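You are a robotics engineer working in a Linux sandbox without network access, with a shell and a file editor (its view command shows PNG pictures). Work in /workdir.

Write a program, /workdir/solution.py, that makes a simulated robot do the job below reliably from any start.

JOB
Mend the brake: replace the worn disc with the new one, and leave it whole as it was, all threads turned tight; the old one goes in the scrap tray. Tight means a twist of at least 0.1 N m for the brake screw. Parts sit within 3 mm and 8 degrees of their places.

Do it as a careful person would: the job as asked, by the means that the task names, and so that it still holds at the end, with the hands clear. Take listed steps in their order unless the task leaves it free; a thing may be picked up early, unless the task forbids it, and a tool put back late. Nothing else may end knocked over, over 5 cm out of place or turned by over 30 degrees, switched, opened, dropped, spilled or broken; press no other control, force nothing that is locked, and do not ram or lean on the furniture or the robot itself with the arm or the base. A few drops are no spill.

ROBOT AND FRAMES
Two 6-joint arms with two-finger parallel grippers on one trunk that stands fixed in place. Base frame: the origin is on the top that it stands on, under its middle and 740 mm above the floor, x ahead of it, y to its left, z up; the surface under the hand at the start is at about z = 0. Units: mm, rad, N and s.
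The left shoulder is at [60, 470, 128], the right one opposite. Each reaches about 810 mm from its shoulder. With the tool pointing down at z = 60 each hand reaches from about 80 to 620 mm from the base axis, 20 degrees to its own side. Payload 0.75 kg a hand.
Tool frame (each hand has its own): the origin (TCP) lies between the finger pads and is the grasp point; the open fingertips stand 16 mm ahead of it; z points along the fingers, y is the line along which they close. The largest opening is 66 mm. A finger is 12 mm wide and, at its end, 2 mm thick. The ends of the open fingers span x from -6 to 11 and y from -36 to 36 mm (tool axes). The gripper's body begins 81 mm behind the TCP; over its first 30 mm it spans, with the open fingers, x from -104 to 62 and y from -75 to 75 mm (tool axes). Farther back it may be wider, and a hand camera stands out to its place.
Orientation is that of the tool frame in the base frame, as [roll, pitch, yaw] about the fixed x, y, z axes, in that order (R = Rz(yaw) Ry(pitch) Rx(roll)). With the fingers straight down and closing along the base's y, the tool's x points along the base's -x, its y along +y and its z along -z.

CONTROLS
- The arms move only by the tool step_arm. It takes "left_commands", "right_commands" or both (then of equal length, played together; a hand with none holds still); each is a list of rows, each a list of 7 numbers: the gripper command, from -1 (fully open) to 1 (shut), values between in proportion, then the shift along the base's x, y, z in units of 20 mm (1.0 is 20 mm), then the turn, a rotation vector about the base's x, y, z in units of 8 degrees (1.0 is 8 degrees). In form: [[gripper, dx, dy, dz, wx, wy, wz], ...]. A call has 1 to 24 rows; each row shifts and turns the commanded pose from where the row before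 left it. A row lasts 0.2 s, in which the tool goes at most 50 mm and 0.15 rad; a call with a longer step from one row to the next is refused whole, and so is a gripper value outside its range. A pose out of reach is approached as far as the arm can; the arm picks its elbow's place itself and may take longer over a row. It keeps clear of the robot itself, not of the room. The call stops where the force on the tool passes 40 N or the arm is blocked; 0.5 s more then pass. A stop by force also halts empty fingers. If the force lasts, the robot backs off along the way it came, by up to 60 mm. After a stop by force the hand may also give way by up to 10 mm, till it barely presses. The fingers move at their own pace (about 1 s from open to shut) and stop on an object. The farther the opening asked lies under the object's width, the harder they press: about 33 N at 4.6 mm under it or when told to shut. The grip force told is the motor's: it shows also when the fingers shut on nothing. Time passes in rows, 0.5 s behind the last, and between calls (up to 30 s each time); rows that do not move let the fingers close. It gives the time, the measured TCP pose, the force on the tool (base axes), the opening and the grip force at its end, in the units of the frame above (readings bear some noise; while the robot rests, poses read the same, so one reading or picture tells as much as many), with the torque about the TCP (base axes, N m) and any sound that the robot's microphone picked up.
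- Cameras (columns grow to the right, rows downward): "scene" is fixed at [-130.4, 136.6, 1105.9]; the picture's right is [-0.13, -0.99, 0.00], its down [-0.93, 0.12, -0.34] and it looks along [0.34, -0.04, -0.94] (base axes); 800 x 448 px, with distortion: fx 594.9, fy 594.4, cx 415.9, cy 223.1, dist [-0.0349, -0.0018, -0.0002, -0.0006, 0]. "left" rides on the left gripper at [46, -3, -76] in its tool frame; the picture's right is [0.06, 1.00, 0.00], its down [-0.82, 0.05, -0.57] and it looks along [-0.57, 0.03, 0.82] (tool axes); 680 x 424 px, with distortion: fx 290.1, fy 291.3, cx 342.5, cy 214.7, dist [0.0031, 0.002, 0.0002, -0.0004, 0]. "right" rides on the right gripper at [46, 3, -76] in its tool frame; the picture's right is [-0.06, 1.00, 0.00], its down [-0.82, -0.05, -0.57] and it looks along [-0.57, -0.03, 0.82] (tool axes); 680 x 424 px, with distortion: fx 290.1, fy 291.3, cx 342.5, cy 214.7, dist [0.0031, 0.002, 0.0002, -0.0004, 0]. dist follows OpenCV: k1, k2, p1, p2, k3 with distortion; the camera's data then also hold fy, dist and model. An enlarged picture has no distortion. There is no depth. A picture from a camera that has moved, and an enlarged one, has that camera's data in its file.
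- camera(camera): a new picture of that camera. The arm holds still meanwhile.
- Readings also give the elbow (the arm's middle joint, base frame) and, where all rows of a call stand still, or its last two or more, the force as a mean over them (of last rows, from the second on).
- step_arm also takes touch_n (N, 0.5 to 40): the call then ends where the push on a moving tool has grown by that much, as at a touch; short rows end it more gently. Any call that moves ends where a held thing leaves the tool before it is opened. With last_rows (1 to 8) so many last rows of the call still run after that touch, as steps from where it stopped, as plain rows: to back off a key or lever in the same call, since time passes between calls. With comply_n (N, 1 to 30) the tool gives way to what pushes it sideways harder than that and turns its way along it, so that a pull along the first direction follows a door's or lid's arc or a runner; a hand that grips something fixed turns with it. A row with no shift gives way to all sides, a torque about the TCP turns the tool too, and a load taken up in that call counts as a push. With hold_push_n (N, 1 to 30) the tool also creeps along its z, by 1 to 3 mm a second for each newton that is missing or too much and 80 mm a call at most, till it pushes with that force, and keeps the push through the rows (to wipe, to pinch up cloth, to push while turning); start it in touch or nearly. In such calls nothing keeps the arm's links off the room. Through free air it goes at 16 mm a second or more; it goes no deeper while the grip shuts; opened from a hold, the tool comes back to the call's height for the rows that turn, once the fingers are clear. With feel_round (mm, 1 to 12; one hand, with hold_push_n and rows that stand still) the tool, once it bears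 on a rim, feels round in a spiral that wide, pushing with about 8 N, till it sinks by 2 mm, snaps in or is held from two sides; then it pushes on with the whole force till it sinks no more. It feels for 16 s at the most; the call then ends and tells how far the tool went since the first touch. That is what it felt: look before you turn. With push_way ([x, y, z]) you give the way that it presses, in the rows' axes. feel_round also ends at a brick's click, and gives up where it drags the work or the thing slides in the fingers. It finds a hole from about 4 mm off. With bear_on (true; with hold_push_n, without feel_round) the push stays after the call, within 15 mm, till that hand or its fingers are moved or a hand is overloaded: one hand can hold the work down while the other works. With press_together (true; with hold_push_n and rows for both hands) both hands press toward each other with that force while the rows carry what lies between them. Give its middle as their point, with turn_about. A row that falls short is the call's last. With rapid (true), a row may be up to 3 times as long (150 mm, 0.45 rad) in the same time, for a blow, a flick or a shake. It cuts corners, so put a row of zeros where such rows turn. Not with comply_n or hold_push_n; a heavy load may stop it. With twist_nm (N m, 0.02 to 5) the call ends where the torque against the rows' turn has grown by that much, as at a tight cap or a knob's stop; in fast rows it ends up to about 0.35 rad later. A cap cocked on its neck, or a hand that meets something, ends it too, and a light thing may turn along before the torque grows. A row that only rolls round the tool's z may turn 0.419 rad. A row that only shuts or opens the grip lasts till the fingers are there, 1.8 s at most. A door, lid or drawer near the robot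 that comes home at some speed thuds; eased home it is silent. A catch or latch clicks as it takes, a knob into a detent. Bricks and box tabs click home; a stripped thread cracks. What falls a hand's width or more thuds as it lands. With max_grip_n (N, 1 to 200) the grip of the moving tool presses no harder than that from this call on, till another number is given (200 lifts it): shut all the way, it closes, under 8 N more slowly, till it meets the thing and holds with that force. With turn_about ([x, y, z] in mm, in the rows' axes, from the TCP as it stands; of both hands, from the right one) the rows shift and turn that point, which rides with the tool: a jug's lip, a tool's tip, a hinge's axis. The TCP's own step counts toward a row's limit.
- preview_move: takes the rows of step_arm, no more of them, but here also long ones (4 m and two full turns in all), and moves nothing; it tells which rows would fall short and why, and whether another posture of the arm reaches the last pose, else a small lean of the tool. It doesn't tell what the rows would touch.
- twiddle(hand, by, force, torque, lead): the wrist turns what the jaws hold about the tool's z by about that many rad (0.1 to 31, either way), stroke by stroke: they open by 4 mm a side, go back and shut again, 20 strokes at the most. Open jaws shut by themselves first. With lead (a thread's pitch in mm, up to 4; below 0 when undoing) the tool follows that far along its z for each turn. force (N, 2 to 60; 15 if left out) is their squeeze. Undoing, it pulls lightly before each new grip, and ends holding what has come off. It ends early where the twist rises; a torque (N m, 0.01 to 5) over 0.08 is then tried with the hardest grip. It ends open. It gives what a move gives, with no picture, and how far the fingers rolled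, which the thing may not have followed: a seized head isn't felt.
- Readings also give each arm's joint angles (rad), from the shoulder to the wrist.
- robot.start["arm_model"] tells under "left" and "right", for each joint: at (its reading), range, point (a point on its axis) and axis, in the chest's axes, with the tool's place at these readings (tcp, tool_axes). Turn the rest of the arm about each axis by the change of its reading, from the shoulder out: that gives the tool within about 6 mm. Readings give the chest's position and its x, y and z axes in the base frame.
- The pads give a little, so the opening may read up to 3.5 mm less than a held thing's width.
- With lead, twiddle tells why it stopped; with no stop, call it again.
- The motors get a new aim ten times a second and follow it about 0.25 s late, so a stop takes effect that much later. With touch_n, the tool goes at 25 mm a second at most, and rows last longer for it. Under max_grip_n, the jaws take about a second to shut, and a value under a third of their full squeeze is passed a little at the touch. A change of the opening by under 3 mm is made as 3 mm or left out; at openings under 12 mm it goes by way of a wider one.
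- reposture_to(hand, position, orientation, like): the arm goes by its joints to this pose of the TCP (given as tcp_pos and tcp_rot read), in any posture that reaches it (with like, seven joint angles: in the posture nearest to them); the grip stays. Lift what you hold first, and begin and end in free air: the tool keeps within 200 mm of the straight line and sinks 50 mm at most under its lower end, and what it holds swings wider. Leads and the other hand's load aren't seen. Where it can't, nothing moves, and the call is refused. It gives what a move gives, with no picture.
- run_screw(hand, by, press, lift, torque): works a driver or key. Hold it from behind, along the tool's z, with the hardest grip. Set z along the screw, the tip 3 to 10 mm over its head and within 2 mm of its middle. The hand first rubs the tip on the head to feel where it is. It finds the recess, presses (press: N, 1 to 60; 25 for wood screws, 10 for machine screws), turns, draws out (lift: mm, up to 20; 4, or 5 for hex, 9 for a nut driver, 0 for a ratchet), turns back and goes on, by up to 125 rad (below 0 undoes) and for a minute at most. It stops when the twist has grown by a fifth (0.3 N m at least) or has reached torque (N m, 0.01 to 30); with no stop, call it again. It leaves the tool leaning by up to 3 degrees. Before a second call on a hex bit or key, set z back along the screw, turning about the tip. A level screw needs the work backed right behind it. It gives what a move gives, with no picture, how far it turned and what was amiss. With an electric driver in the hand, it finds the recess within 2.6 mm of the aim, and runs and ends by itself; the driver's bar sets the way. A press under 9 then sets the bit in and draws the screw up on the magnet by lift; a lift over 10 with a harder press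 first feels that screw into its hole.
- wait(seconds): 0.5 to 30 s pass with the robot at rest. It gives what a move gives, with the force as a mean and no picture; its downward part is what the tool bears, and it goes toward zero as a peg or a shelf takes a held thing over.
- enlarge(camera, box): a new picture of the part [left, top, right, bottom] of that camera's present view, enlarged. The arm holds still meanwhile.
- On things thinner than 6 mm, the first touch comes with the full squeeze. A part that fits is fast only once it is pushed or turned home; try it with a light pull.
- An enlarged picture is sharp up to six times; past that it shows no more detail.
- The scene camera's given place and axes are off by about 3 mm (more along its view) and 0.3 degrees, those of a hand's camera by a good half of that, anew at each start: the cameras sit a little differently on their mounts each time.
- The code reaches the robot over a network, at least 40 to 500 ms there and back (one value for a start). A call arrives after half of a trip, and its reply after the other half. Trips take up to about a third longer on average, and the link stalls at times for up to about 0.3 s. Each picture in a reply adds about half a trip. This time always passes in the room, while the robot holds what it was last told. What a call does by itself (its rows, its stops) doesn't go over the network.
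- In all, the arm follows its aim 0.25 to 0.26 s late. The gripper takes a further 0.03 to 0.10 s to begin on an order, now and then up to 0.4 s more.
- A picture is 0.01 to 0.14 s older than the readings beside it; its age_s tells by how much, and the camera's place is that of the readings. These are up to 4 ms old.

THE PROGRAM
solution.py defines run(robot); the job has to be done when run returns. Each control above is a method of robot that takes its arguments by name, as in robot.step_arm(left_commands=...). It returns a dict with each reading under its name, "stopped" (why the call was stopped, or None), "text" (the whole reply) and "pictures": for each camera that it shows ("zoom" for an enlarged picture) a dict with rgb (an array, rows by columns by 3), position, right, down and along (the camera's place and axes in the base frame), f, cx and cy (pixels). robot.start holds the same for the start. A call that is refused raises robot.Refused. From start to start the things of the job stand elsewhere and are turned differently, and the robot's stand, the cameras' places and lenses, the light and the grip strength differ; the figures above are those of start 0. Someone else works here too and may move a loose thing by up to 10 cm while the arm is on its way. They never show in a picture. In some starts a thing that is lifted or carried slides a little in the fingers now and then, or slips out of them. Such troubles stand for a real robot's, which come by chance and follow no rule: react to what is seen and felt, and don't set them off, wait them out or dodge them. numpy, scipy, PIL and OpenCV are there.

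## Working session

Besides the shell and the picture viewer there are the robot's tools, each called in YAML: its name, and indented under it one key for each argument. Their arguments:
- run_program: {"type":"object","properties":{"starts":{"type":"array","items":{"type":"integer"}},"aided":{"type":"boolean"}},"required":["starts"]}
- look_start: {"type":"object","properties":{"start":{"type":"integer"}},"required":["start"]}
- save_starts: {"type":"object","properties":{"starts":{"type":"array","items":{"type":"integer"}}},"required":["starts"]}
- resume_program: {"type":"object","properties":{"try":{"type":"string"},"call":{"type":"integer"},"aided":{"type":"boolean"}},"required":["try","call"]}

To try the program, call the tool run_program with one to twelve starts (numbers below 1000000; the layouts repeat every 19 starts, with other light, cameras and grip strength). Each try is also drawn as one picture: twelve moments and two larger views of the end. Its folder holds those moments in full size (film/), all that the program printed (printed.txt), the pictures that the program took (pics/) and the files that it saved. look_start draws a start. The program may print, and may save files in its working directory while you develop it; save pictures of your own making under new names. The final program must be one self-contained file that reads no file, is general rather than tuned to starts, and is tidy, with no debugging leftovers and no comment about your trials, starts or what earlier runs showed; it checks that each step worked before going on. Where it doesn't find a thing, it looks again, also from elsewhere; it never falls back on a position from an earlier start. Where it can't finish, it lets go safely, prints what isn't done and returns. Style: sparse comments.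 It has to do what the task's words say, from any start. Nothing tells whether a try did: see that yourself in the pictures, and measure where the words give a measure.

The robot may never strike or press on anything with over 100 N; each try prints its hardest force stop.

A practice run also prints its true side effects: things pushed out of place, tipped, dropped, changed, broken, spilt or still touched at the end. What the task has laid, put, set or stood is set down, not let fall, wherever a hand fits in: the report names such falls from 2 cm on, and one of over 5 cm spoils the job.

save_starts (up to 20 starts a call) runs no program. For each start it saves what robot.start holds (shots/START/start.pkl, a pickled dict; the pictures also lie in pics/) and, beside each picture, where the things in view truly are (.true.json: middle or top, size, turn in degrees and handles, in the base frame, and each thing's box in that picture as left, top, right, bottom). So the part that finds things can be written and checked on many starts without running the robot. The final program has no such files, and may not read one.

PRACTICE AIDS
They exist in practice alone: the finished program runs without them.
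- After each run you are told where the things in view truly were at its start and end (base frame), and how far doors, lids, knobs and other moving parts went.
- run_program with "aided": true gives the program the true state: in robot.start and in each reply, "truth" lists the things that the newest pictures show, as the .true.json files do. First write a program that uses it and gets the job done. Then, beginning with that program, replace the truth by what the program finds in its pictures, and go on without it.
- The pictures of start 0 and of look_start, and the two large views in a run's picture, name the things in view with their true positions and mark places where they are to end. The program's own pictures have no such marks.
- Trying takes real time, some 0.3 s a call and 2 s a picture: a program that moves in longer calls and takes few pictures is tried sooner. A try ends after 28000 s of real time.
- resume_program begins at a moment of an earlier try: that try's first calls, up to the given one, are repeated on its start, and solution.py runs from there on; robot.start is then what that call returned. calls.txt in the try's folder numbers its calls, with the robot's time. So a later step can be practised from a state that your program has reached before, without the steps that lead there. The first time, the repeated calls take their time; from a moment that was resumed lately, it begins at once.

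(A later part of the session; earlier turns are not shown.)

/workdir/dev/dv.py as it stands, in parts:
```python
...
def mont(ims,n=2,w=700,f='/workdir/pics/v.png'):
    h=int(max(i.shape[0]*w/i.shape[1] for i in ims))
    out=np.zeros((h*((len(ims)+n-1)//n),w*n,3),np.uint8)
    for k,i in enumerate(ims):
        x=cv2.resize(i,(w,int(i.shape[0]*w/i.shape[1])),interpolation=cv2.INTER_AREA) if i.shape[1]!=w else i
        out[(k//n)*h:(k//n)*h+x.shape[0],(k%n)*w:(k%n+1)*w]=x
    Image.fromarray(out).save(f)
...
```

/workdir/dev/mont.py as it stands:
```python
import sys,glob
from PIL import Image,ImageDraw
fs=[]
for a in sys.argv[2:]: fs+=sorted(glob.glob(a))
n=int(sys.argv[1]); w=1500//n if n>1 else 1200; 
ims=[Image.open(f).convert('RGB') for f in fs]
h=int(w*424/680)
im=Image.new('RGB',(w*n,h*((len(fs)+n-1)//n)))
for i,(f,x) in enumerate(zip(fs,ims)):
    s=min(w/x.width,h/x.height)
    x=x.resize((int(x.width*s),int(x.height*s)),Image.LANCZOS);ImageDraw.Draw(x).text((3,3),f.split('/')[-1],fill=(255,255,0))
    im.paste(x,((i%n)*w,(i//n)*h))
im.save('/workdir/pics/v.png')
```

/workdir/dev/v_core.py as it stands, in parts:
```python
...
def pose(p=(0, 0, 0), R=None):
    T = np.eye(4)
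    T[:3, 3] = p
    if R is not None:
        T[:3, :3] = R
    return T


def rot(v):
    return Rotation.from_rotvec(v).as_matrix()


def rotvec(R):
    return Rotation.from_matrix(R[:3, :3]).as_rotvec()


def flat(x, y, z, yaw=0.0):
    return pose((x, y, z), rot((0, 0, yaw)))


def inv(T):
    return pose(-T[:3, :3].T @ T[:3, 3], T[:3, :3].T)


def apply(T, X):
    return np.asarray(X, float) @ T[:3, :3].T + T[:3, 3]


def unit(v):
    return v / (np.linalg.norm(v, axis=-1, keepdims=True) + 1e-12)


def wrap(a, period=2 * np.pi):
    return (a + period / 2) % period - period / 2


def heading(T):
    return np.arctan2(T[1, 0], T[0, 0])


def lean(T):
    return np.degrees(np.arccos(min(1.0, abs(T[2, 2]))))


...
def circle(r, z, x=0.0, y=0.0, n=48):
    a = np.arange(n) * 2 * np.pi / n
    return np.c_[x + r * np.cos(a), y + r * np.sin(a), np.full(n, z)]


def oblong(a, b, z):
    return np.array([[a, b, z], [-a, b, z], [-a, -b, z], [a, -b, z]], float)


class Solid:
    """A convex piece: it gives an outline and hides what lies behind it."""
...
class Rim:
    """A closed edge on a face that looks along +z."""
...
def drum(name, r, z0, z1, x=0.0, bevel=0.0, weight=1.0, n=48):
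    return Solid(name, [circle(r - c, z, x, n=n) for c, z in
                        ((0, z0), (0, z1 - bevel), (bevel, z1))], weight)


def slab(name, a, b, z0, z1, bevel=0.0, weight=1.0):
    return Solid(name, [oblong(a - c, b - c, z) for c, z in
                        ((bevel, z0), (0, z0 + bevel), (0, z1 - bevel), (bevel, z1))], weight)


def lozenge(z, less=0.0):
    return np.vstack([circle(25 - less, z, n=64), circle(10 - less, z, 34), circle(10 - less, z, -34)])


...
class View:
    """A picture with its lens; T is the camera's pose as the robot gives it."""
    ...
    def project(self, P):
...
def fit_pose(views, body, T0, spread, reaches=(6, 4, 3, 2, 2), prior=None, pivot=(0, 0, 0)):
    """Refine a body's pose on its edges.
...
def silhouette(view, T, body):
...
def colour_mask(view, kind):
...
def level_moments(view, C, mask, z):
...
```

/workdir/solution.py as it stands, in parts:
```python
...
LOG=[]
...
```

run_program:
  starts: [9,3]

```text
start 9: the program ran to its end; ended at 433 s after 440 calls; force stops 0; side effects: none; picture: runs/006_start9/film.png
truly, at the start (base frame, mm): joint motor middle [171.0, -14.0, 52.0], turned -129.0 degrees; new disc middle [82.0, 196.0, 13.0], turned 149.0 degrees; pressure plate middle [171.0, -14.0, 88.0], turned -129.0 degrees; green magnet housing middle [171.0, -14.0, 102.0], turned -129.0 degrees; brake screw middle [192.0, 13.0, 96.0], turned -129.0 degrees; brake screw middle [149.0, -40.0, 96.0], turned -129.0 degrees; worn disc middle [171.0, -14.0, 80.0], turned -129.0 degrees; scrap tray top [132.0, -247.0, 4.0], turned -94.0 degrees; brake leaflet middle [446.0, -2.0, 133.0], turned -82.0 degrees; scrap tray middle [132.0, -247.0, 15.0], turned -94.0 degrees; cross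 screwdriver middle [224.0, 246.0, 24.0], turned -85.0 degrees; repair board middle [145.0, 239.0, 9.0], turned -85.0 degrees
truly, at the end (base frame, mm): joint motor middle [171.0, -14.0, 52.0], turned -129.0 degrees; new disc middle [82.0, 196.0, 13.0], turned 149.0 degrees; pressure plate middle [171.0, -14.0, 88.0], turned -129.0 degrees; green magnet housing middle [171.0, -14.0, 102.0], turned -129.0 degrees; brake screw middle [192.0, 13.0, 96.0], turned -129.0 degrees; brake screw middle [149.0, -40.0, 96.0], turned -129.0 degrees; worn disc middle [171.0, -14.0, 80.0], turned -129.0 degrees; scrap tray top [132.0, -247.0, 4.0], turned -94.0 degrees; cross screwdriver middle [224.0, 246.0, 24.0], turned -85.0 degrees; repair board middle [145.0, 239.0, 9.0], turned -85.0 degrees; scrap tray middle [132.0, -247.0, 15.0], turned -94.0 degrees
[191.59 -13.86 216.76] [191.5 -13.5 216.8]
[201.42  15.44 197.11] [201.7  15.5 197.2]

start 3: the program ran to its end; ended at 387 s after 440 calls; force stops 0; side effects: none; picture: runs/006_start3/film.png
truly, at the start (base frame, mm): joint motor middle [163.0, 96.0, 52.0], turned 98.0 degrees; new disc middle [177.0, -72.0, 12.0], turned -47.0 degrees; pressure plate middle [163.0, 96.0, 88.0], turned 98.0 degrees; green magnet housing middle [163.0, 96.0, 102.0], turned 98.0 degrees; brake screw middle [168.0, 63.0, 96.0], turned 98.0 degrees; brake screw middle [158.0, 130.0, 96.0], turned 98.0 degrees; scrap tray top [113.0, 279.0, 4.0], turned 111.0 degrees; scrap tray middle [113.0, 279.0, 15.0], turned 111.0 degrees
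truly, at the end (base frame, mm): joint motor middle [163.0, 96.0, 52.0], turned 98.0 degrees; new disc middle [177.0, -72.0, 12.0], turned -47.0 degrees; pressure plate middle [163.0, 96.0, 88.0], turned 98.0 degrees; green magnet housing middle [163.0, 96.0, 102.0], turned 98.0 degrees; brake screw middle [168.0, 63.0, 96.0], turned 98.0 degrees; brake screw middle [158.0, 130.0, 96.0], turned 98.0 degrees; scrap tray top [113.0, 279.0, 4.0], turned 111.0 degrees; yellow hose plug middle [226.0, -642.0, 16.0], turned 180.0 degrees; scrap tray middle [113.0, 279.0, 15.0], turned 111.0 degrees
[191.18 -11.39 217.36] [191.3 -11.5 217.6]
[193.49  13.04 215.35] [193.5  13.  216. ]
```

```bash
cd /workdir; python3 -c "import matplotlib; print(matplotlib.__version__)"; cat > dev/t3.py <<'EOF'
from dv import *
for s in (9,3):
    L=pickle.load(open(f'runs/006_start{s}/log.pkl','rb'))
    for h in('right','left'):
        for j in range(6):
            R=[l for l in L if l[0]==h and l[1]==j]
            c=np.array([l[2][j] for l in R]);q=np.array([l[3][j] for l in R])
            if s==9 and h=='right':
                print(j,'q',np.round((q-c[-1])*1000).astype(int).tolist())
            print(s,h,j,'e',' '.join('%d'%x for x in np.round((c-q)*1000)))
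EOF
python3 dev/t3.py
```

```text
0 q [-10, -6, -3, 1, 4, 7, 8, 13, 16, 16, 16, 16, 15, 10, 10, 8, 4, 2, -4, -4, -6, -11, -14, -19, -21, -24, -25, -25, -25, -26, -25, -25, -19, -19, -16, -14]
9 right 0 e 13 12 12 11 11 11 13 11 11 8 5 2 0 2 -1 -2 -1 -2 1 -2 -3 -1 -1 1 0 0 -2 1 4 8 10 13 10 13 13 14
1 q [6, 7, 7, 8, 13, 19, 17, 21, 26, 30, 30, 30, 29, 29, 30, 30, 24, 25, 25, 16, 15, 13, 5, 4, 3, -3, -2, -2, -2, -4, -3, -3, -3, -4, -4, -1]
9 right 1 e -3 -1 2 4 2 -1 4 3 1 -6 -9 -12 -14 -17 -21 -24 -21 -25 -28 -22 -24 -25 -20 -22 -24 -21 -25 -22 -19 -14 -12 -9 -6 -2 1 1
2 q [8, 11, 12, 19, 19, 18, 19, 28, 28, 30, 29, 24, 23, 23, 12, 10, 7, 6, 7, -4, -2, -5, -3, -9, -10, -12, -20, -14, -14, -14, -9, -5, -1, -4, 0, -1]
9 right 2 e -5 -5 -3 -7 -4 0 2 -4 -1 -6 -8 -6 -8 -11 -3 -4 -4 -6 -10 -2 -7 -7 -12 -9 -11 -12 -7 -10 -7 -4 -6 -7 -8 -2 -3 1
3 q [16, 23, 30, 48, 51, 56, 67, 72, 80, 77, 72, 60, 56, 48, 46, 34, 21, 10, 8, -4, -8, -18, -23, -30, -37, -44, -54, -54, -49, -37, -32, -19, -14, -9, -1, 8]
9 right 3 e -8 -7 -6 -16 -11 -8 -11 -8 -8 -13 -16 -12 -16 -16 -22 -18 -13 -10 -16 -12 -16 -14 -17 -18 -19 -20 -18 -10 -7 -11 -8 -13 -10 -7 -7 -8
4 q [12, 13, 17, 34, 36, 42, 57, 62, 66, 73, 62, 51, 40, 38, 29, 19, 13, 1, -5, -15, -19, -27, -44, -44, -49, -60, -69, -63, -58, -55, -49, -32, -22, -14, -9, 1]
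9 right 4 e -4 3 7 -2 4 6 -1 2 6 -9 -6 -3 0 -6 -5 -3 -5 -1 -3 -1 -5 -5 4 -4 -7 -4 -3 -1 2 7 9 0 -2 -2 1 -1
5 q [-4, 9, 12, 25, 30, 38, 41, 55, 60, 60, 57, 55, 42, 31, 29, 17, 17, 3, -8, -13, -25, -25, -36, -45, -51, -64, -67, -68, -66, -55, -50, -47, -32, -29, -18, -11]
9 right 5 e 12 7 12 7 10 10 15 9 12 4 -1 -7 -2 1 -5 -1 -9 -3 0 -3 1 -7 -4 -3 -5 0 -5 4 10 7 10 15 8 13 10 11
9 left 0 e 40 39 41 44 43 44 45 42 42 40 36 33 32 33 33 35 33 32 32 32 32 33 33 31 35 34 35 39 42 45 44 44 42 41 41 44
9 left 1 e 2 5 5 6 7 5 6 9 5 2 -2 -5 -7 -9 -12 -16 -18 -18 -21 -22 -16 -19 -18 -14 -16 -12 -14 -10 -8 -4 -1 2 5 9 4 6
9 left 2 e -80 -79 -75 -75 -75 -71 -74 -72 -70 -74 -77 -80 -82 -83 -84 -85 -78 -78 -81 -84 -82 -86 -87 -88 -84 -86 -90 -87 -85 -82 -80 -80 -84 -82 -83 -81
9 left 3 e -23 -20 -21 -20 -19 -25 -22 -19 -18 -26 -32 -30 -28 -32 -28 -32 -35 -29 -33 -34 -27 -33 -31 -28 -35 -30 -35 -27 -22 -21 -22 -21 -20 -21 -21 -20
9 left 4 e 67 71 78 75 80 71 75 68 70 65 60 65 62 71 63 68 69 67 67 65 63 69 70 70 69 63 65 72 74 67 70 78 70 71 75 73
9 left 5 e 43 39 47 42 44 45 49 47 40 32 25 31 23 29 34 32 35 33 26 30 35 31 30 29 27 32 28 37 42 46 46 40 48 42 50 46
3 right 0 e 6 9 10 10 8 11 9 6 4 0 -3 0 2 2 -1 -1 -2 -4 -1 0 -1 -1 3 1 -3 -2 -3 1 4 6 9 8 7 10 12 9
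3 right 1 e -3 0 2 5 5 9 12 14 5 0 -2 -3 -7 -10 -14 -16 -19 -21 -23 -21 -25 -20 -23 -21 -16 -19 -21 -14 -13 -8 -5 -2 0 2 4 6
3 right 2 e -8 -14 -11 -8 -5 -5 -9 -9 -7 -11 -15 -16 -17 -20 -21 -23 -18 -13 -15 -11 -11 -14 -18 -20 -20 -24 -21 -17 -14 -11 -7 -11 -13 -11 -10 -11
3 right 3 e 3 0 3 5 -1 2 3 4 0 1 -4 -5 0 2 -8 -5 -3 -2 -6 -3 -1 -9 -6 -4 -3 -3 0 1 5 5 6 -2 1 5 1 4
3 right 4 e 10 8 11 12 8 12 10 16 19 1 7 12 2 9 1 9 15 5 13 4 6 10 0 3 5 7 15 16 13 17 14 10 8 9 11 9
3 right 5 e 10 13 6 11 6 12 7 12 9 0 1 -1 -4 -1 -7 -2 -5 0 -3 5 2 -1 -2 5 1 -8 -5 3 8 9 16 11 17 11 14 8
3 left 0 e 12 7 6 4 7 7 6 8 7 4 1 -1 -4 -2 -3 -4 -5 -5 -6 -7 -2 -5 -4 -4 -6 -2 -4 -1 2 5 8 7 7 8 7 6
3 left 1 e -3 -1 1 4 5 8 9 2 4 1 -3 -7 -10 -12 -15 -17 -20 -25 -26 -28 -26 -29 -30 -27 -30 -22 -25 -22 -19 -16 -11 -7 -5 -4 0 4
3 left 2 e -16 -11 -8 -6 -6 -9 -12 -10 -9 -12 -14 -12 -15 -18 -20 -15 -14 -16 -18 -18 -21 -21 -18 -22 -23 -19 -15 -18 -22 -16 -14 -20 -16 -19 -16 -13
3 left 3 e 7 -4 1 4 5 -1 0 4 4 -1 -2 -5 -8 -2 -4 0 -6 -2 -10 -5 -8 -2 -5 -2 -9 -4 -7 1 6 3 -1 -2 4 2 -1 4
3 left 4 e 11 3 9 8 6 13 14 8 14 11 7 1 5 8 8 7 6 3 4 3 0 0 5 10 7 5 2 10 7 14 9 9 4 10 7 10
3 left 5 e 7 13 6 11 9 7 10 6 7 -1 -5 -7 -4 -7 -2 -10 -8 -2 -10 -5 -9 -6 4 -2 -4 -8 -2 5 8 9 2 7 7 15 12 6Traceback (most recent call last):
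  File "<string>", line 1, in <module>
    import matplotlib; print(matplotlib.__version__)
    ^^^^^^^^^^^^^^^^^
ModuleNotFoundError: No module named 'matplotlib'
```

```bash
cd /workdir; cat > dev/t3.py <<'EOF'
from dv import *
L=pickle.load(open(f'runs/006_start3/log.pkl','rb'))
for jj in (5,0):
  R=[l for l in L if l[0]=='right' and l[1]==jj]
  for j in range(6):
    c=np.array([l[2][j] for l in R]);q=np.array([l[3][j] for l in R]);q2=np.array([l[4][j] for l in R])
    print(jj,j,'e',' '.join('%d'%x for x in np.round((c-q)*1000)))
  print(np.std([l[3]-l[4] for l in R],0)*1000)
R=[l for l in L if l[0]=='right' and l[1]==5]
print('Tz',[l[6][2] for l in R])
EOF
python3 dev/t3.py; head -12 runs/006_start9/calls.txt; sed -n 218,232p runs/006_start9/calls.txt
```

```text
5 0 e 4 4 4 3 4 4 4 4 4 4 4 4 3 4 3 4 4 3 4 4 4 4 4 5 5 4 4 4 4 4 4 4 5 4 4 5
5 1 e -4 -4 -5 -5 -5 -4 -5 -5 -3 -4 -4 -5 -6 -5 -5 -4 -4 -5 -3 -3 -2 -4 -4 -5 -4 -5 -4 -4 -4 -5 -4 -4 -5 -5 -4 -4
5 2 e -13 -14 -13 -11 -12 -13 -13 -11 -13 -12 -12 -10 -9 -10 -10 -11 -10 -10 -13 -13 -15 -12 -10 -11 -10 -10 -12 -12 -12 -11 -12 -12 -11 -10 -10 -11
5 3 e -3 -2 2 1 1 1 -2 -2 -1 -2 0 1 0 1 0 -4 0 -2 -3 -5 -3 -4 -3 -5 -3 -1 0 0 -3 -1 -3 -1 -3 1 0 0
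5 4 e 9 11 10 12 12 12 10 5 6 7 6 5 5 5 6 8 8 13 7 7 7 4 2 8 9 11 13 13 12 4 7 7 11 11 5 8
5 5 e 10 13 6 11 6 12 7 12 9 0 1 -1 -4 -1 -7 -2 -5 0 -3 5 2 -1 -2 5 1 -8 -5 3 8 9 16 11 17 11 14 8
[0.39 1.24 1.25 0.83 1.12 0.9 ]
0 0 e 6 9 10 10 8 11 9 6 4 0 -3 0 2 2 -1 -1 -2 -4 -1 0 -1 -1 3 1 -3 -2 -3 1 4 6 9 8 7 10 12 9
0 1 e -7 -5 -7 -7 -6 -7 -6 -6 -7 -7 -6 -6 -7 -8 -5 -6 -6 -5 -7 -6 -6 -6 -5 -6 -6 -6 -6 -6 -6 -7 -7 -5 -5 -4 -5 -6
0 2 e 3 0 3 2 1 2 0 0 -4 -5 -10 -11 -9 -7 -12 -10 -11 -12 -10 -11 -11 -4 -7 -6 -10 -9 -9 -9 -9 -7 -8 -10 -11 -11 -10 -8
0 3 e 0 -2 -2 -2 -2 -2 -2 2 2 4 4 -2 -3 -3 1 1 1 1 -2 -1 -1 -1 -6 -4 1 0 0 0 0 1 1 2 2 -5 -5 0
0 4 e -5 3 1 1 0 1 0 9 9 10 15 14 9 8 12 11 11 12 13 6 3 -1 7 9 14 10 10 10 10 9 9 11 11 4 3 4
0 5 e 0 0 0 4 6 6 3 3 3 3 3 3 4 5 5 6 5 6 5 4 4 3 7 6 6 7 7 7 7 5 2 5 3 4 4 3
[0.65 0.9  1.27 0.78 1.28 0.72]
Tz [0.05, 0.08, 0.06, 0.06, 0.1, 0.06, 0.08, 0.05, 0.07, -0.07, -0.08, -0.07, -0.07, -0.1, -0.1, -0.07, -0.08, -0.1, -0.08, -0.06, -0.07, -0.09, -0.1, -0.08, -0.07, -0.06, -0.04, -0.07, 0.08, 0.04, 0.09, 0.09, 0.01, 0.05, 0.04, 0.14]
1 1.3 s step_arm
2 4.8 s step_arm
3 6.2 s step_arm
4 8.3 s step_arm
5 12.2 s step_arm
6 13.2 s step_arm
7 14.2 s step_arm
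8 15.1 s step_arm
9 16.0 s step_arm
10 17.1 s step_arm
11 18.0 s step_arm
12 18.9 s step_arm
218 213.9 s step_arm
219 214.8 s step_arm
220 215.8 s step_arm
221 216.8 s step_arm
222 220.8 s step_arm
223 224.8 s step_arm
224 225.7 s step_arm
225 226.6 s step_arm
226 227.8 s step_arm
227 228.7 s step_arm
228 229.6 s step_arm
229 230.6 s step_arm
230 231.5 s step_arm
231 232.4 s step_arm
232 233.4 s step_arm
```

```bash
cd /workdir
cat > dev/arm.py <<'EOF'


# ---------------------------------------------------------------- arms

JOINTS = [0, 1, 3, 4, 5, 6]
FRICTION_BAND = np.array([6, 13, 5, 4, 3, 6]) * 1e-3
OPEN = 66.0


def hand_pose(tip, yaw):
    """The tool pointing down with its fingertips at tip and its camera toward yaw."""
    return flat(*tip, yaw) @ pose((0, 0, 16), np.diag([1.0, -1.0, -1.0]))


class Arm:
    """One arm. Poses given to it are true ones; offset holds what its readings miss."""

    def __init__(self, robot, side):
        self.robot, self.side = robot, side
        model = robot.start["arm_model"][side]
        chest = pose(robot.start["chest position"], Rotation.from_matrix(np.transpose(robot.start["chest axes"])).as_matrix())
        self.zero = np.array(model["at"])[JOINTS]
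        self.limits = np.array(model["range"])[JOINTS]
        self.points = apply(chest, np.array(model["point"])[JOINTS])
        self.axes = unit(np.array(model["axis"])[JOINTS]) @ chest[:3, :3].T
        self.home = chest @ pose(model["tcp"], Rotation.from_matrix(np.transpose(model["tool_axes"])).as_matrix())
        self.offset = np.zeros(6)
        self.bias = np.zeros(6)
        self.opening = OPEN
        self.take(robot.start)
        self.aim = self.read
        self.mount = inv(self.read) @ View(robot.start["pictures"][side]).T

    def forward(self, q, jacobian=False):
        T, points, axes = np.eye(4), [], []
        for p, a, R in zip(self.points, self.axes, rot(self.axes * (q - self.zero)[:, None])):
            points.append(apply(T, p))
            axes.append(T[:3, :3] @ a)
            T = T @ pose(p - R @ p, R)
        T = T @ self.home
        if jacobian:
            return T, np.vstack([np.cross(axes, T[:3, 3] - np.array(points)).T, np.transpose(axes)])
        return T

    def solve(self, T, q):
        q = np.array(q, float)
        for _ in range(40):
            now, J = self.forward(q, True)
            e = np.r_[T[:3, 3] - now[:3, 3], rotvec(T[:3, :3] @ now[:3, :3].T)]
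            if np.abs(e).max() < 1e-5:
                break
            step = np.linalg.lstsq(J, e, rcond=None)[0]
            q += step * min(1.0, 0.4 / np.abs(step).max())
        return q

    def take(self, reply):
        self.reply, s = reply, self.side
        self.read = pose(reply[s + "_tcp_pos"], Rotation.from_euler("xyz", reply[s + "_tcp_rot"]).as_matrix())
        self.q = self.solve(self.read, np.array(reply[s + "_joint angles"])[JOINTS])
        self.width = reply[s + "_grip_width"]
        self.force = np.array(reply.get(s + "_mean force", reply[s + "_ft_force"]))
        self.twist = np.array(reply[s + "_torque"]) @ self.read[:3, 2]
        self.stopped = reply["stopped"]

    @property
    def true(self):
        return self.forward(self.q + self.offset)

    @property
    def tip(self):
        return apply(self.true, (0, 0, 16))

    def correct(self, T):
        self.offset = self.solve(T, self.q + self.offset) - self.q

    def joints_for(self, T):
        return self.solve(T, self.q + self.offset) - self.offset

    def play(self, aims, **options):
        """Send one row for each aim (a commanded pose, or a pair of it and an opening)."""
        for first in range(0, len(aims), 24):
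            rows = []
            for aim in aims[first:first + 24]:
                if isinstance(aim, tuple):
                    aim, self.opening = aim
                turn = np.degrees(rotvec(aim[:3, :3] @ self.aim[:3, :3].T)) / 8
                row = [1 - 2 * self.opening / OPEN, *(aim[:3, 3] - self.aim[:3, 3]) / 20, *turn]
                rows.append([round(float(x), 6) for x in row])
                self.aim = aim
            self.take(self.robot.step_arm(**{self.side + "_commands": rows}, **options))
            note(self)  # DEV
            if self.stopped:
                self.aim = self.read
                return False
        return True

    def line(self, start, end, pace=35.0, turn=0.13):
        shift, v = end[:3, 3] - start[:3, 3], rotvec(end[:3, :3] @ start[:3, :3].T)
        n = int(max(1, np.ceil(np.linalg.norm(shift) / pace), np.ceil(np.linalg.norm(v) / turn)))
        return [pose(start[:3, 3] + shift * k / n, rot(v * k / n) @ start[:3, :3]) for k in range(1, n + 1)]

    def move(self, T, pace=35.0, **options):
        q = self.joints_for(T)
        lead = FRICTION_BAND * np.clip((q - self.q) / 0.01, -1, 1) * 0.8
        aims = self.line(self.aim, self.forward(q + self.bias + lead), pace)
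        return self.play(aims, **options)

    def grip(self, opening, **options):
        self.play([(self.aim, opening)], **options)
        return self.width

    def miss(self, T):
        """How far the fingertips (mm) and the tool's axes (degrees) are from a pose."""
        return apply(T, (0, 0, 16)) - self.tip, np.degrees(rotvec(T[:3, :3] @ self.true[:3, :3].T))

    def settle(self, T, across=0.6, along=1.0, angle=0.8, tries=14):
        """Bring the hand to a pose in free air, leading each joint across its friction band."""
        goal = self.joints_for(T)
        for n in range(tries):
            d, a = self.miss(T)
            slack = 1 + max(0, n - tries / 2) / tries * 2
            if np.hypot(*d[:2]) < across * slack and abs(d[2]) < along * slack and np.abs(a).max() < angle * slack:
                note(self, n, d, a)  # DEV
                return True
            J = self.forward(self.q + self.offset, True)[1]
            J[:3] += np.cross(J[3:].T, 16 * self.true[:3, 2]).T
            scale = 1 / np.r_[across, across, along, np.radians([angle] * 3)]
            J, e = J * scale[:, None], np.r_[d, np.radians(a)] * scale
            best = None
            for code in range(1, 64):
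                used = [j for j in range(6) if code >> j & 1]
                step = np.linalg.lstsq(J[:, used], e, rcond=None)[0]
                cost = np.sum((J[:, used] @ step - e) ** 2) + np.sum((J[:, used] * 0.0015) ** 2)
                if best is None or cost < best[0]:
                    best = cost, used, step
            step = np.zeros(6)
            step[best[1]] = best[2]
            wanted, way = self.q + step, np.sign(step)
            push = self.forward(wanted + self.bias + way * FRICTION_BAND)
            before = self.q
            if not self.play(self.line(self.aim, push)):
                return False
            short = np.clip(wanted - self.q, -0.012, 0.012)
            stuck = (way != 0) & (np.abs(self.q - before) < 0.001)
            self.bias += np.where(way != 0, 0.5 * short + stuck * way * 0.001, 0.3 * short)
        note(self, "unsettled", *self.miss(T))  # DEV
        return False

    def picture(self, around=None, margin=1.15):
        """A picture from the hand's camera, enlarged on some points if they are given."""
        if around is None:
            self.take(self.robot.camera(camera=self.side))
            view = View(self.reply["pictures"][self.side])
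        else:
            whole = View(self.robot.start["pictures"][self.side])
            uv = whole.project(apply(inv(self.true @ self.mount), around))
            self.take(self.robot.enlarge(camera=self.side, box=frame(whole, uv, margin)))
            view = View(self.reply["pictures"]["zoom"])
        return view


def frame(view, uv, margin, most=6.0):
    size = np.array([view.w, view.h])
    uv = np.clip(uv, 0, size)
    box = size * np.clip(((uv.max(0) - uv.min(0)) / size).max() * margin, 1 / most, 1.0)
    corner = np.clip((uv.max(0) + uv.min(0) - box) / 2, 0, size - box)
    return [int(x) for x in np.r_[corner, corner + box]]
EOF
cat > dev/note.py <<'EOF'


import pickle, json  # DEV
np.set_printoptions(precision=2, suppress=True, linewidth=170)  # DEV
VERBOSE = [0]
def note(arm, *a):
    if not a:
        extra = [l for l in arm.reply["text"].split("\n") if not l.startswith(("left", "right", "clock", "chest"))]
        if extra or arm.stopped:
            print("   !!", arm.reply["clock"], arm.stopped, [l for l in extra if arm.stopped is None or arm.stopped not in l])
    elif VERBOSE[0] or a[0] == "unsettled":
        print("   settle", *a, "bias", arm.bias * 1000)
def show(arm, tag=""):
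    print(tag, "t", arm.reply["clock"], "tip", arm.tip, "lean %.1f" % lean(arm.true), "F", arm.force, "tw %.2f" % arm.twist, "w", arm.width, arm.reply[arm.side + "_grasp_force"])
def truth(o, name):
    return [t for t in o["truth"] if t["name"] == name and "centre" in t]
EOF
cat > dev/x3.py <<'EOF'

MOTOR = [slab("base", 60, 50, 2, 12, 0.6), slab("body", 30, 30, 12, 66, 2, 0), slab("top", 45, 31, 66, 76, 0.6)]
HOUSING = [Solid("flange", [lozenge(92), lozenge(98.5), lozenge(99, .5)]), drum("boss", 19, 99, 112, bevel=1), Rim("hole", circle(5.5, 112))]
WHOLE = MOTOR + [drum("disc", 23, 76, 84), Solid("plate", [lozenge(84), lozenge(92)])] + HOUSING + [drum("h", 5.3, 99, 103, x, 1, 0.0) for x in (34, -34)]

def look(arm, M, first=False):
    if first:
        v = arm.picture(); v.blind = cv2.dilate((v.rgb.max(2) < 35).astype(np.uint8), np.ones((7, 7)))
        C = arm.true @ arm.mount; T = M.copy()
        m = colour_mask(v, "green") * cv2.dilate(silhouette(v, inv(C) @ T, HOUSING), np.ones((71, 71)))
        cs, _ = cv2.findContours(m, cv2.RETR_EXTERNAL, cv2.CHAIN_APPROX_NONE); m[:] = 0; cv2.fillPoly(m, [max(cs, key=len)], 1)
        m0, y0 = level_moments(v, C, m, 100)
        for i in range(3):
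            m1, y1 = level_moments(v, C, silhouette(v, inv(C) @ T, HOUSING) * (v.blind == 0), 100)
            T = flat(T[0, 3] + m0[0] - m1[0], T[1, 3] + m0[1] - m1[1], 0, heading(T) + wrap(y0 - y1, np.pi))
        T, s, c = fit_pose([(v, C, [])], HOUSING, T, (10, 10, 10, 3, 3, 5), (10, 6, 4, 3), pivot=(0, 0, 100))
        T, s, c = fit_pose([(v, C, [])], WHOLE, T, (10, 10, 10, 4, 4, 5), (12, 10, 8, 6, 4, 3, 2), pivot=(0, 0, 100))
        arm.correct(M @ inv(T) @ arm.true); print("first", s, c, np.degrees(arm.offset))
    v = arm.picture(apply(M, np.vstack([oblong(60, 50, 12), oblong(45, 31, 100)])), 1.05)
    v.blind = cv2.dilate((v.rgb.max(2) < 35).astype(np.uint8), np.ones((7, 7)))
    C = arm.true @ arm.mount
    T, s, c = fit_pose([(v, C, [])], WHOLE, M, (5, 5, 5, 2, 2, 3), (14, 10, 8, 6, 4, 3, 2, 2), pivot=(0, 0, 100))
    new = M @ inv(T) @ arm.true
    print("look %.2f" % s, c, "change", *arm.miss(new), end=" ")
    arm.correct(new); print(np.degrees(arm.offset))
    return T, C

def start(robot):
    A = {s: Arm(robot, s) for s in ("left", "right")}
    for s, sg in (("left", 1), ("right", -1)):
        a = A[s]
        a.move(hand_pose([a.tip[0], a.tip[1], 310], np.pi)); a.move(hand_pose([280, sg * 450, 310], np.pi))
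    t = truth(robot.start, "joint motor")[0]
    return A, flat(t["centre"][0], t["centre"][1], 0, np.radians(t["yaw"]))
EOF
cat > dev/x4.py <<'EOF'
def run(robot):
    VERBOSE[0] = 1
    A, M = start(robot); a = A["right"]
    yaw = heading(M); yaw = -1.7 + wrap(yaw + 1.7, np.pi)
    a.move(hand_pose([M[0, 3], M[1, 3], 200], -1.7)); look(a, M, True)
    a.move(hand_pose([M[0, 3], M[1, 3], 150], -1.7)); look(a, M)
    a.settle(hand_pose([M[0, 3], M[1, 3], 150], -1.7)); look(a, M)
    log = []
    for d in (-1.0, 1.0, 1.0, 1.0, -1.0, -1.0):
        a.play(a.line(a.aim, a.aim @ flat(0, 0, 0, d)))
        off = a.offset.copy(); a.take(a.reply)
        T, C = look(a, M); log.append((a.read, inv(C) @ T, a.mount, a.q))
    pickle.dump(log, open("roll.pkl", "wb"))
    for d in ([3, 0, 0], [-3, 0, 0], [0, 3, 0], [0, -3, 0], [0, 0, 5], [0, 0, -5], [0, 0, -20]):
        a.settle(pose(d) @ hand_pose([M[0, 3], M[1, 3], 150], -1.7)); look(a, M)
    a.move(hand_pose([M[0, 3], M[1, 3], 200], -1.7))
    a.move(hand_pose([260, -200, 170], -2.0))
    for w in (66, 50, 38, 20, 11, 0):
        a.grip(w); show(a, "grip"); a.picture(); a.picture(apply(a.true, oblong(8, max(w / 2 + 5, 20), 12)))
    for yaw in (-2.35, -0.78):
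        a.grip(20); a.move(hand_pose([220, -150, 150], yaw))
        sc = View(robot.start["pictures"]["scene"])
        robot.enlarge(camera="scene", box=frame(sc, sc.project(apply(inv(sc.T) @ a.read, [[0, 0, 20], [0, 0, -150]])), 1.2))
EOF
cat dev/v_core.py dev/arm.py dev/note.py dev/x3.py dev/x4.py > solution.py
```

```text
(no output)
```

run_program:
  starts: [9]
  aided: true

```text
start 9: the program crashed; ended at 11 s after 6 calls; force stops 0; side effects: none; picture: runs/007_start9/film.png
truly, at the start (base frame, mm): joint motor middle [171.0, -14.0, 52.0], turned -129.0 degrees; new disc middle [82.0, 196.0, 13.0], turned 149.0 degrees; pressure plate middle [171.0, -14.0, 88.0], turned -129.0 degrees; green magnet housing middle [171.0, -14.0, 102.0], turned -129.0 degrees; brake screw middle [192.0, 13.0, 96.0], turned -129.0 degrees; brake screw middle [149.0, -40.0, 96.0], turned -129.0 degrees; worn disc middle [171.0, -14.0, 80.0], turned -129.0 degrees; scrap tray top [132.0, -247.0, 4.0], turned -94.0 degrees; brake leaflet middle [446.0, -2.0, 133.0], turned -82.0 degrees; scrap tray middle [132.0, -247.0, 15.0], turned -94.0 degrees; cross screwdriver middle [224.0, 246.0, 24.0], turned -85.0 degrees; repair board middle [145.0, 239.0, 9.0], turned -85.0 degrees
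truly, at the end (base frame, mm): joint motor middle [171.0, -14.0, 52.0], turned -129.0 degrees; new disc middle [82.0, 196.0, 13.0], turned 149.0 degrees; pressure plate middle [171.0, -14.0, 88.0], turned -129.0 degrees; green magnet housing middle [171.0, -14.0, 102.0], turned -129.0 degrees; brake screw middle [192.0, 13.0, 96.0], turned -129.0 degrees; brake screw middle [149.0, -40.0, 96.0], turned -129.0 degrees; worn disc middle [171.0, -14.0, 80.0], turned -129.0 degrees; scrap tray top [132.0, -247.0, 4.0], turned -94.0 degrees; brake leaflet middle [446.0, -2.0, 133.0], turned -82.0 degrees; scrap tray middle [132.0, -247.0, 15.0], turned -94.0 degrees; repair board middle [145.0, 239.0, 9.0], turned -85.0 degrees; cross screwdriver middle [224.0, 246.0, 24.0], turned -85.0 degrees; red hose plug middle [147.0, 692.0, 16.0], turned 0.0 degrees; green hose plug middle [106.0, 692.0, 16.0], turned 0.0 degrees
Traceback (most recent call last):
  File "solution.py", line 518, in run
    a.move(hand_pose([M[0, 3], M[1, 3], 200], -1.7)); look(a, M, True)
                                                      ~~~~^^^^^^^^^^^^
  File "solution.py", line 487, in look
    v = arm.picture(); v.blind = cv2.dilate((v.rgb.max(2) < 35).astype(np.uint8), np.ones((7, 7)))
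  File "solution.py", line 448, in picture
    self.take(self.robot.camera(camera=self.side))
    ~~~~~~~~~^^^^^^^^^^^^^^^^^^^^^^^^^^^^^^^^^^^^^
  File "solution.py", line 354, in take
    self.read = pose(reply[s + "_tcp_pos"], Rotation.from_euler("xyz", reply[s + "_tcp_rot"]).as_matrix())
                     ~~~~~^^^^^^^^^^^^^^^^
KeyError: 'right_tcp_pos'
```

```bash
cd /workdir; R=$(ls -d runs/* | tail -1); echo $R; cat $R/printed.txt | cut -c1-220; ls $R/pics/*.png | tail -15 | xargs -n1 basename | tr '\n' ' '
```

```text
runs/007_start9
Traceback (most recent call last):
  File "solution.py", line 518, in run
    a.move(hand_pose([M[0, 3], M[1, 3], 200], -1.7)); look(a, M, True)
                                                      ~~~~^^^^^^^^^^^^
  File "solution.py", line 487, in look
    v = arm.picture(); v.blind = cv2.dilate((v.rgb.max(2) < 35).astype(np.uint8), np.ones((7, 7)))
  File "solution.py", line 448, in picture
    self.take(self.robot.camera(camera=self.side))
    ~~~~~~~~~^^^^^^^^^^^^^^^^^^^^^^^^^^^^^^^^^^^^^
  File "solution.py", line 354, in take
    self.read = pose(reply[s + "_tcp_pos"], Rotation.from_euler("xyz", reply[s + "_tcp_rot"]).as_matrix())
                     ~~~~~^^^^^^^^^^^^^^^^
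KeyError: 'right_tcp_pos'
000_left.png 000_right.png 000_scene.png 008_right.png 
```

```bash
cd /workdir; python3 - <<'EOF'
s=open('dev/arm.py').read()
s=s.replace('''            self.take(self.robot.camera(camera=self.side))
            view = View(self.reply["pictures"][self.side])
''','''            reply = self.robot.camera(camera=self.side)
            view = View(reply["pictures"][self.side])
''').replace('''            self.take(self.robot.enlarge(camera=self.side, box=frame(whole, uv, margin)))
            view = View(self.reply["pictures"]["zoom"])
''','''            reply = self.robot.enlarge(camera=self.side, box=frame(whole, uv, margin))
            view = View(reply["pictures"]["zoom"])
        self.read = view.T @ inv(self.mount)
        self.q = self.solve(self.read, self.q)
''')
open('dev/arm.py','w').write(s)
EOF
cat dev/v_core.py dev/arm.py dev/note.py dev/x3.py dev/x4.py > solution.py
```

```text
(no output)
```

run_program:
  starts: [9]
  aided: true

```text
start 9: the program ran to its end; ended at 91 s after 94 calls; force stops 0; side effects: none; picture: runs/008_start9/film.png
truly, at the start (base frame, mm): joint motor middle [171.0, -14.0, 52.0], turned -129.0 degrees; new disc middle [82.0, 196.0, 13.0], turned 149.0 degrees; pressure plate middle [171.0, -14.0, 88.0], turned -129.0 degrees; green magnet housing middle [171.0, -14.0, 102.0], turned -129.0 degrees; brake screw middle [192.0, 13.0, 96.0], turned -129.0 degrees; brake screw middle [149.0, -40.0, 96.0], turned -129.0 degrees; worn disc middle [171.0, -14.0, 80.0], turned -129.0 degrees; scrap tray top [132.0, -247.0, 4.0], turned -94.0 degrees; brake leaflet middle [446.0, -2.0, 133.0], turned -82.0 degrees; scrap tray middle [132.0, -247.0, 15.0], turned -94.0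 degrees; cross screwdriver middle [224.0, 246.0, 24.0], turned -85.0 degrees; repair board middle [145.0, 239.0, 9.0], turned -85.0 degrees
truly, at the end (base frame, mm): joint motor middle [171.0, -14.0, 52.0], turned -129.0 degrees; new disc middle [82.0, 196.0, 13.0], turned 149.0 degrees; pressure plate middle [171.0, -14.0, 88.0], turned -129.0 degrees; green magnet housing middle [171.0, -14.0, 102.0], turned -129.0 degrees; brake screw middle [192.0, 13.0, 96.0], turned -129.0 degrees; brake screw middle [149.0, -40.0, 96.0], turned -129.0 degrees; worn disc middle [171.0, -14.0, 80.0], turned -129.0 degrees; scrap tray top [132.0, -247.0, 4.0], turned -94.0 degrees; scrap tray middle [132.0, -247.0, 15.0], turned -94.0 degrees; brake leaflet middle [446.0, -2.0, 133.0], turned -82.0 degrees; cross screwdriver middle [224.0, 246.0, 24.0], turned -85.0 degrees; repair board middle [145.0, 239.0, 9.0], turned -85.0 degrees
nge [ 2.38 -1.21  0.05] [ 0.36 -0.35 -0.03] [-0.52 -2.05  3.32  3.55 -3.51  6.21]
look 0.82 417 change [-2.38  1.03  0.14] [-0.32  0.35 -0.02] [-0.33 -1.63  2.64  3.81 -2.85  6.41]
look 0.78 396 change [-0.9   2.85 -0.11] [0.22 0.42 0.06] [-0.35 -1.17  1.94  4.28 -2.71  6.3 ]
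look 0.48 234 change [0.28 2.91 1.26] [-0.41 -1.31 -0.13] [ 0.32 -0.47  0.62  2.91 -1.97  7.16]
look 0.80 415 change [ 0.1  -3.1  -1.01] [0.4  1.34 0.13] [-0.41 -1.18  1.93  4.31 -2.66  6.22]
look 0.80 408 change [ 0.5  -2.45 -0.02] [-0.22 -0.47 -0.03] [-0.31 -1.59  2.56  3.8  -2.79  6.38]
   settle 5 [ 0.17  0.08 -0.06] [ 0.06  0.13 -0.19] bias [  2.28  -4.71  -5.   -14.4   -3.79  27.91]
look 0.82 412 change [-0.18  0.03 -0.14] [-0.    0.   -0.04] [-0.29 -1.59  2.59  3.8  -2.82  6.44]
   settle 9 [ 0.15 -0.76 -0.24] [ 0.06 -0.97 -0.16] bias [ 18.69  -5.01  -4.63 -17.41  -4.52  40.61]
look 0.77 389 change [ 0.11 -0.09  0.34] [-0.01  0.02  0.07] [-0.31 -1.59  2.52  3.82 -2.73  6.35]
   settle 2 [-0.37  0.36 -0.34] [-0.6  -0.29 -0.04] bias [ 18.46  -4.86  -5.06 -16.52  -1.69  42.84]
look 0.81 414 change [ 0.15 -0.13 -0.33] [ 0.03 -0.   -0.09] [-0.33 -1.63  2.65  3.82 -2.84  6.42]
   settle 3 [0.15 0.57 0.68] [-0.05 -0.3   0.11] bias [ 18.01  -4.12 -11.67 -14.03  -0.71  41.88]
look 0.80 399 change [-0.13  0.34  0.4 ] [-0.01 -0.01  0.04] [-0.3  -1.56  2.47  3.81 -2.72  6.41]
   settle 9 [ 0.23 -0.39  0.61] [-0.12 -0.68 -0.17] bias [ 17.7   -8.12  -8.45 -14.73  -2.46  42.71]
look 0.81 410 change [ 0.15 -0.25 -0.21] [-0.01 -0.01  0.02] [-0.32 -1.6   2.57  3.8  -2.78  6.36]
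   settle 3 [0.18 0.11 0.32] [-0.22 -0.56 -0.01] bias [ 20.07  -7.91  -8.94 -16.02  -3.95  40.6 ]
look 0.80 401 change [-0.35  0.37  0.03] [ 0.01  0.01 -0.  ] [-0.28 -1.54  2.48  3.81 -2.74  6.41]
   settle 3 [-0.06  0.46  0.89] [ 0.19 -0.52  0.26] bias [ 19.3   -8.34  -5.63 -14.49  -8.11  41.14]
look 0.84 416 change [-0.02 -0.01 -0.16] [ 0.   -0.02  0.02] [-0.27 -1.55  2.51  3.8  -2.78  6.4 ]
grip t 73.9 tip [ 265.39 -198.85  175.56] lean 1.0 F [3.16 5.21 1.52] tw 0.06 w 65.9 0.0
grip t 75.7 tip [ 265.07 -199.38  175.43] lean 0.9 F [2.01 3.49 0.59] tw -0.10 w 50.0 0.0
grip t 77.5 tip [ 264.75 -198.92  175.48] lean 1.0 F [1.74 3.76 0.75] tw -0.01 w 37.9 0.0
grip t 79.3 tip [ 265.18 -199.44  175.44] lean 1.0 F [1.9  3.26 0.77] tw -0.04 w 20.0 0.0
grip t 81.1 tip [ 265.6  -199.87  175.51] lean 1.0 F [2.24 2.63 0.7 ] tw -0.06 w 11.1 0.1
grip t 82.8 tip [ 265.28 -199.34  175.44] lean 1.0 F [2.13 2.92 0.84] tw 0.04 w 0.0 15.8
```

```bash
cd /workdir; R=$(ls -d runs/* | tail -1); echo $R; cat $R/printed.txt | cut -c1-220; ls $R/pics/*.png | tail -15 | xargs -n1 basename | tr '\n' ' '
```

```text
runs/008_start9
first 0.8298755186721992 200 [-0.11 -1.74  2.58  3.59 -2.71  6.36]
look 0.81 447 change [ 0.81 -0.6  -0.34] [ 0.29  0.41 -0.08] [-0.44 -2.01  3.09  4.07 -3.12  6.11]
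look 0.81 405 change [-0.02  1.17 -0.5 ] [-0.25 -0.19 -0.11] [-0.3  -1.59  2.54  3.83 -2.78  6.39]
   settle 5 [ 0.3  -0.    0.68] [-0.26 -0.7   0.05] bias [  2.65  -4.74  -4.64 -13.47  -0.87   4.31]
look 0.81 408 change [ 0.27 -0.08 -0.44] [-0.04 -0.02 -0.01] [-0.32 -1.56  2.57  3.8  -2.81  6.38]
look 0.85 430 change [ 2.38 -1.21  0.05] [ 0.36 -0.35 -0.03] [-0.52 -2.05  3.32  3.55 -3.51  6.21]
look 0.82 417 change [-2.38  1.03  0.14] [-0.32  0.35 -0.02] [-0.33 -1.63  2.64  3.81 -2.85  6.41]
look 0.78 396 change [-0.9   2.85 -0.11] [0.22 0.42 0.06] [-0.35 -1.17  1.94  4.28 -2.71  6.3 ]
look 0.48 234 change [0.28 2.91 1.26] [-0.41 -1.31 -0.13] [ 0.32 -0.47  0.62  2.91 -1.97  7.16]
look 0.80 415 change [ 0.1  -3.1  -1.01] [0.4  1.34 0.13] [-0.41 -1.18  1.93  4.31 -2.66  6.22]
look 0.80 408 change [ 0.5  -2.45 -0.02] [-0.22 -0.47 -0.03] [-0.31 -1.59  2.56  3.8  -2.79  6.38]
   settle 5 [ 0.17  0.08 -0.06] [ 0.06  0.13 -0.19] bias [  2.28  -4.71  -5.   -14.4   -3.79  27.91]
look 0.82 412 change [-0.18  0.03 -0.14] [-0.    0.   -0.04] [-0.29 -1.59  2.59  3.8  -2.82  6.44]
   settle 9 [ 0.15 -0.76 -0.24] [ 0.06 -0.97 -0.16] bias [ 18.69  -5.01  -4.63 -17.41  -4.52  40.61]
look 0.77 389 change [ 0.11 -0.09  0.34] [-0.01  0.02  0.07] [-0.31 -1.59  2.52  3.82 -2.73  6.35]
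   settle 2 [-0.37  0.36 -0.34] [-0.6  -0.29 -0.04] bias [ 18.46  -4.86  -5.06 -16.52  -1.69  42.84]
look 0.81 414 change [ 0.15 -0.13 -0.33] [ 0.03 -0.   -0.09] [-0.33 -1.63  2.65  3.82 -2.84  6.42]
   settle 3 [0.15 0.57 0.68] [-0.05 -0.3   0.11] bias [ 18.01  -4.12 -11.67 -14.03  -0.71  41.88]
look 0.80 399 change [-0.13  0.34  0.4 ] [-0.01 -0.01  0.04] [-0.3  -1.56  2.47  3.81 -2.72  6.41]
   settle 9 [ 0.23 -0.39  0.61] [-0.12 -0.68 -0.17] bias [ 17.7   -8.12  -8.45 -14.73  -2.46  42.71]
look 0.81 410 change [ 0.15 -0.25 -0.21] [-0.01 -0.01  0.02] [-0.32 -1.6   2.57  3.8  -2.78  6.36]
   settle 3 [0.18 0.11 0.32] [-0.22 -0.56 -0.01] bias [ 20.07  -7.91  -8.94 -16.02  -3.95  40.6 ]
look 0.80 401 change [-0.35  0.37  0.03] [ 0.01  0.01 -0.  ] [-0.28 -1.54  2.48  3.81 -2.74  6.41]
   settle 3 [-0.06  0.46  0.89] [ 0.19 -0.52  0.26] bias [ 19.3   -8.34  -5.63 -14.49  -8.11  41.14]
look 0.84 416 change [-0.02 -0.01 -0.16] [ 0.   -0.02  0.02] [-0.27 -1.55  2.51  3.8  -2.78  6.4 ]
grip t 73.9 tip [ 265.39 -198.85  175.56] lean 1.0 F [3.16 5.21 1.52] tw 0.06 w 65.9 0.0
grip t 75.7 tip [ 265.07 -199.38  175.43] lean 0.9 F [2.01 3.49 0.59] tw -0.10 w 50.0 0.0
grip t 77.5 tip [ 264.75 -198.92  175.48] lean 1.0 F [1.74 3.76 0.75] tw -0.01 w 37.9 0.0
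grip t 79.3 tip [ 265.18 -199.44  175.44] lean 1.0 F [1.9  3.26 0.77] tw -0.04 w 20.0 0.0
grip t 81.1 tip [ 265.6  -199.87  175.51] lean 1.0 F [2.24 2.63 0.7 ] tw -0.06 w 11.1 0.1
grip t 82.8 tip [ 265.28 -199.34  175.44] lean 1.0 F [2.13 2.92 0.84] tw 0.04 w 0.0 15.8
080_zoom.png 085_right.png 086_zoom.png 088_right.png 089_zoom.png 091_right.png 092_zoom.png 095_right.png 096_zoom.png 098_right.png 099_zoom.png 101_right.png 103_zoom.png 106_zoom.png 110_zoom.png 
```

```bash
cd /workdir; R=runs/008_start9/pics; python3 dev/mont.py 3 $R/085_right.png $R/086_zoom.png $R/091_right.png $R/092_zoom.png $R/098_right.png $R/099_zoom.png $R/103_zoom.png $R/106_zoom.png $R/110_zoom.png
python3 - <<'EOF'
s=open('dev/note.py').read()
s=s.replace('''        extra = [l for l in arm.reply["text"].split("\\n") if not l.startswith(("left", "right", "clock", "chest"))]
''','''        LOG.append(dict(side=arm.side, t=arm.reply["clock"], aim=arm.solve(arm.aim, arm.q), q=arm.q, F=arm.force, tw=arm.twist, text=arm.reply["text"], w=arm.width, tip=arm.tip))
        extra = [l for l in arm.reply["text"].split("\\n") if not l.startswith(("left_", "right_", "clock", "chest", "left joints allow", "right joints allow"))]
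''').replace('VERBOSE = [0]','VERBOSE = [0]; LOG = []')
open('dev/note.py','w').write(s)
EOF
cat > dev/x4.py <<'EOF'
def run(robot):
    import time
    A, M = start(robot); a = A["right"]
    T = hand_pose([M[0, 3], M[1, 3], 150], -1.7)
    a.move(hand_pose([M[0, 3], M[1, 3], 200], -1.7)); a.move(T)
    def e(tag): print(tag, (a.solve(a.aim, a.q) - a.q) * 1000, a.force, "%.2f" % a.twist)
    e("start")
    for d in (-1.0, 1.0, 1.0, 1.0, -1.0, -1.0):
        a.play(a.line(a.aim, a.aim @ flat(0, 0, 0, d))); e("roll")
    for k in range(3):
        for d in (10, -10):
            a.play([pose([d, 0, 0]) @ a.aim]); e("x%d" % d)
    for k in range(2):
        for d in (10, -10):
            a.play([pose([d, 0, 0]) @ a.aim]); e("x%d" % d)
            t = time.time(); a.picture(); e("pic %.1f" % (time.time() - t))
    for d in (10, -10):
        a.play([pose([d, 0, 0]) @ a.aim]); e("x%d" % d)
        t = time.time(); a.picture(apply(M, oblong(30, 30, 100))); e("zoom %.1f" % (time.time() - t))
        a.take(robot.wait(seconds=5)); e("wait")
    t = time.time()
    for k in range(10):
        a.play([a.aim]); e("zero")
    print(time.time() - t); t = time.time()
    for k in range(10):
        a.play([pose([0, 0, 0.02 * (-1) ** k]) @ a.aim]); e("tiny")
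    print(time.time() - t); t = time.time()
    for k in range(6):
        a.play([pose([0, 0, 0.02 * (-1) ** k]) @ a.aim for k in range(12)]); e("tiny12")
    print(time.time() - t)
EOF
cat dev/v_core.py dev/arm.py dev/note.py dev/x3.py dev/x4.py > solution.py
```

```text
(no output)
```

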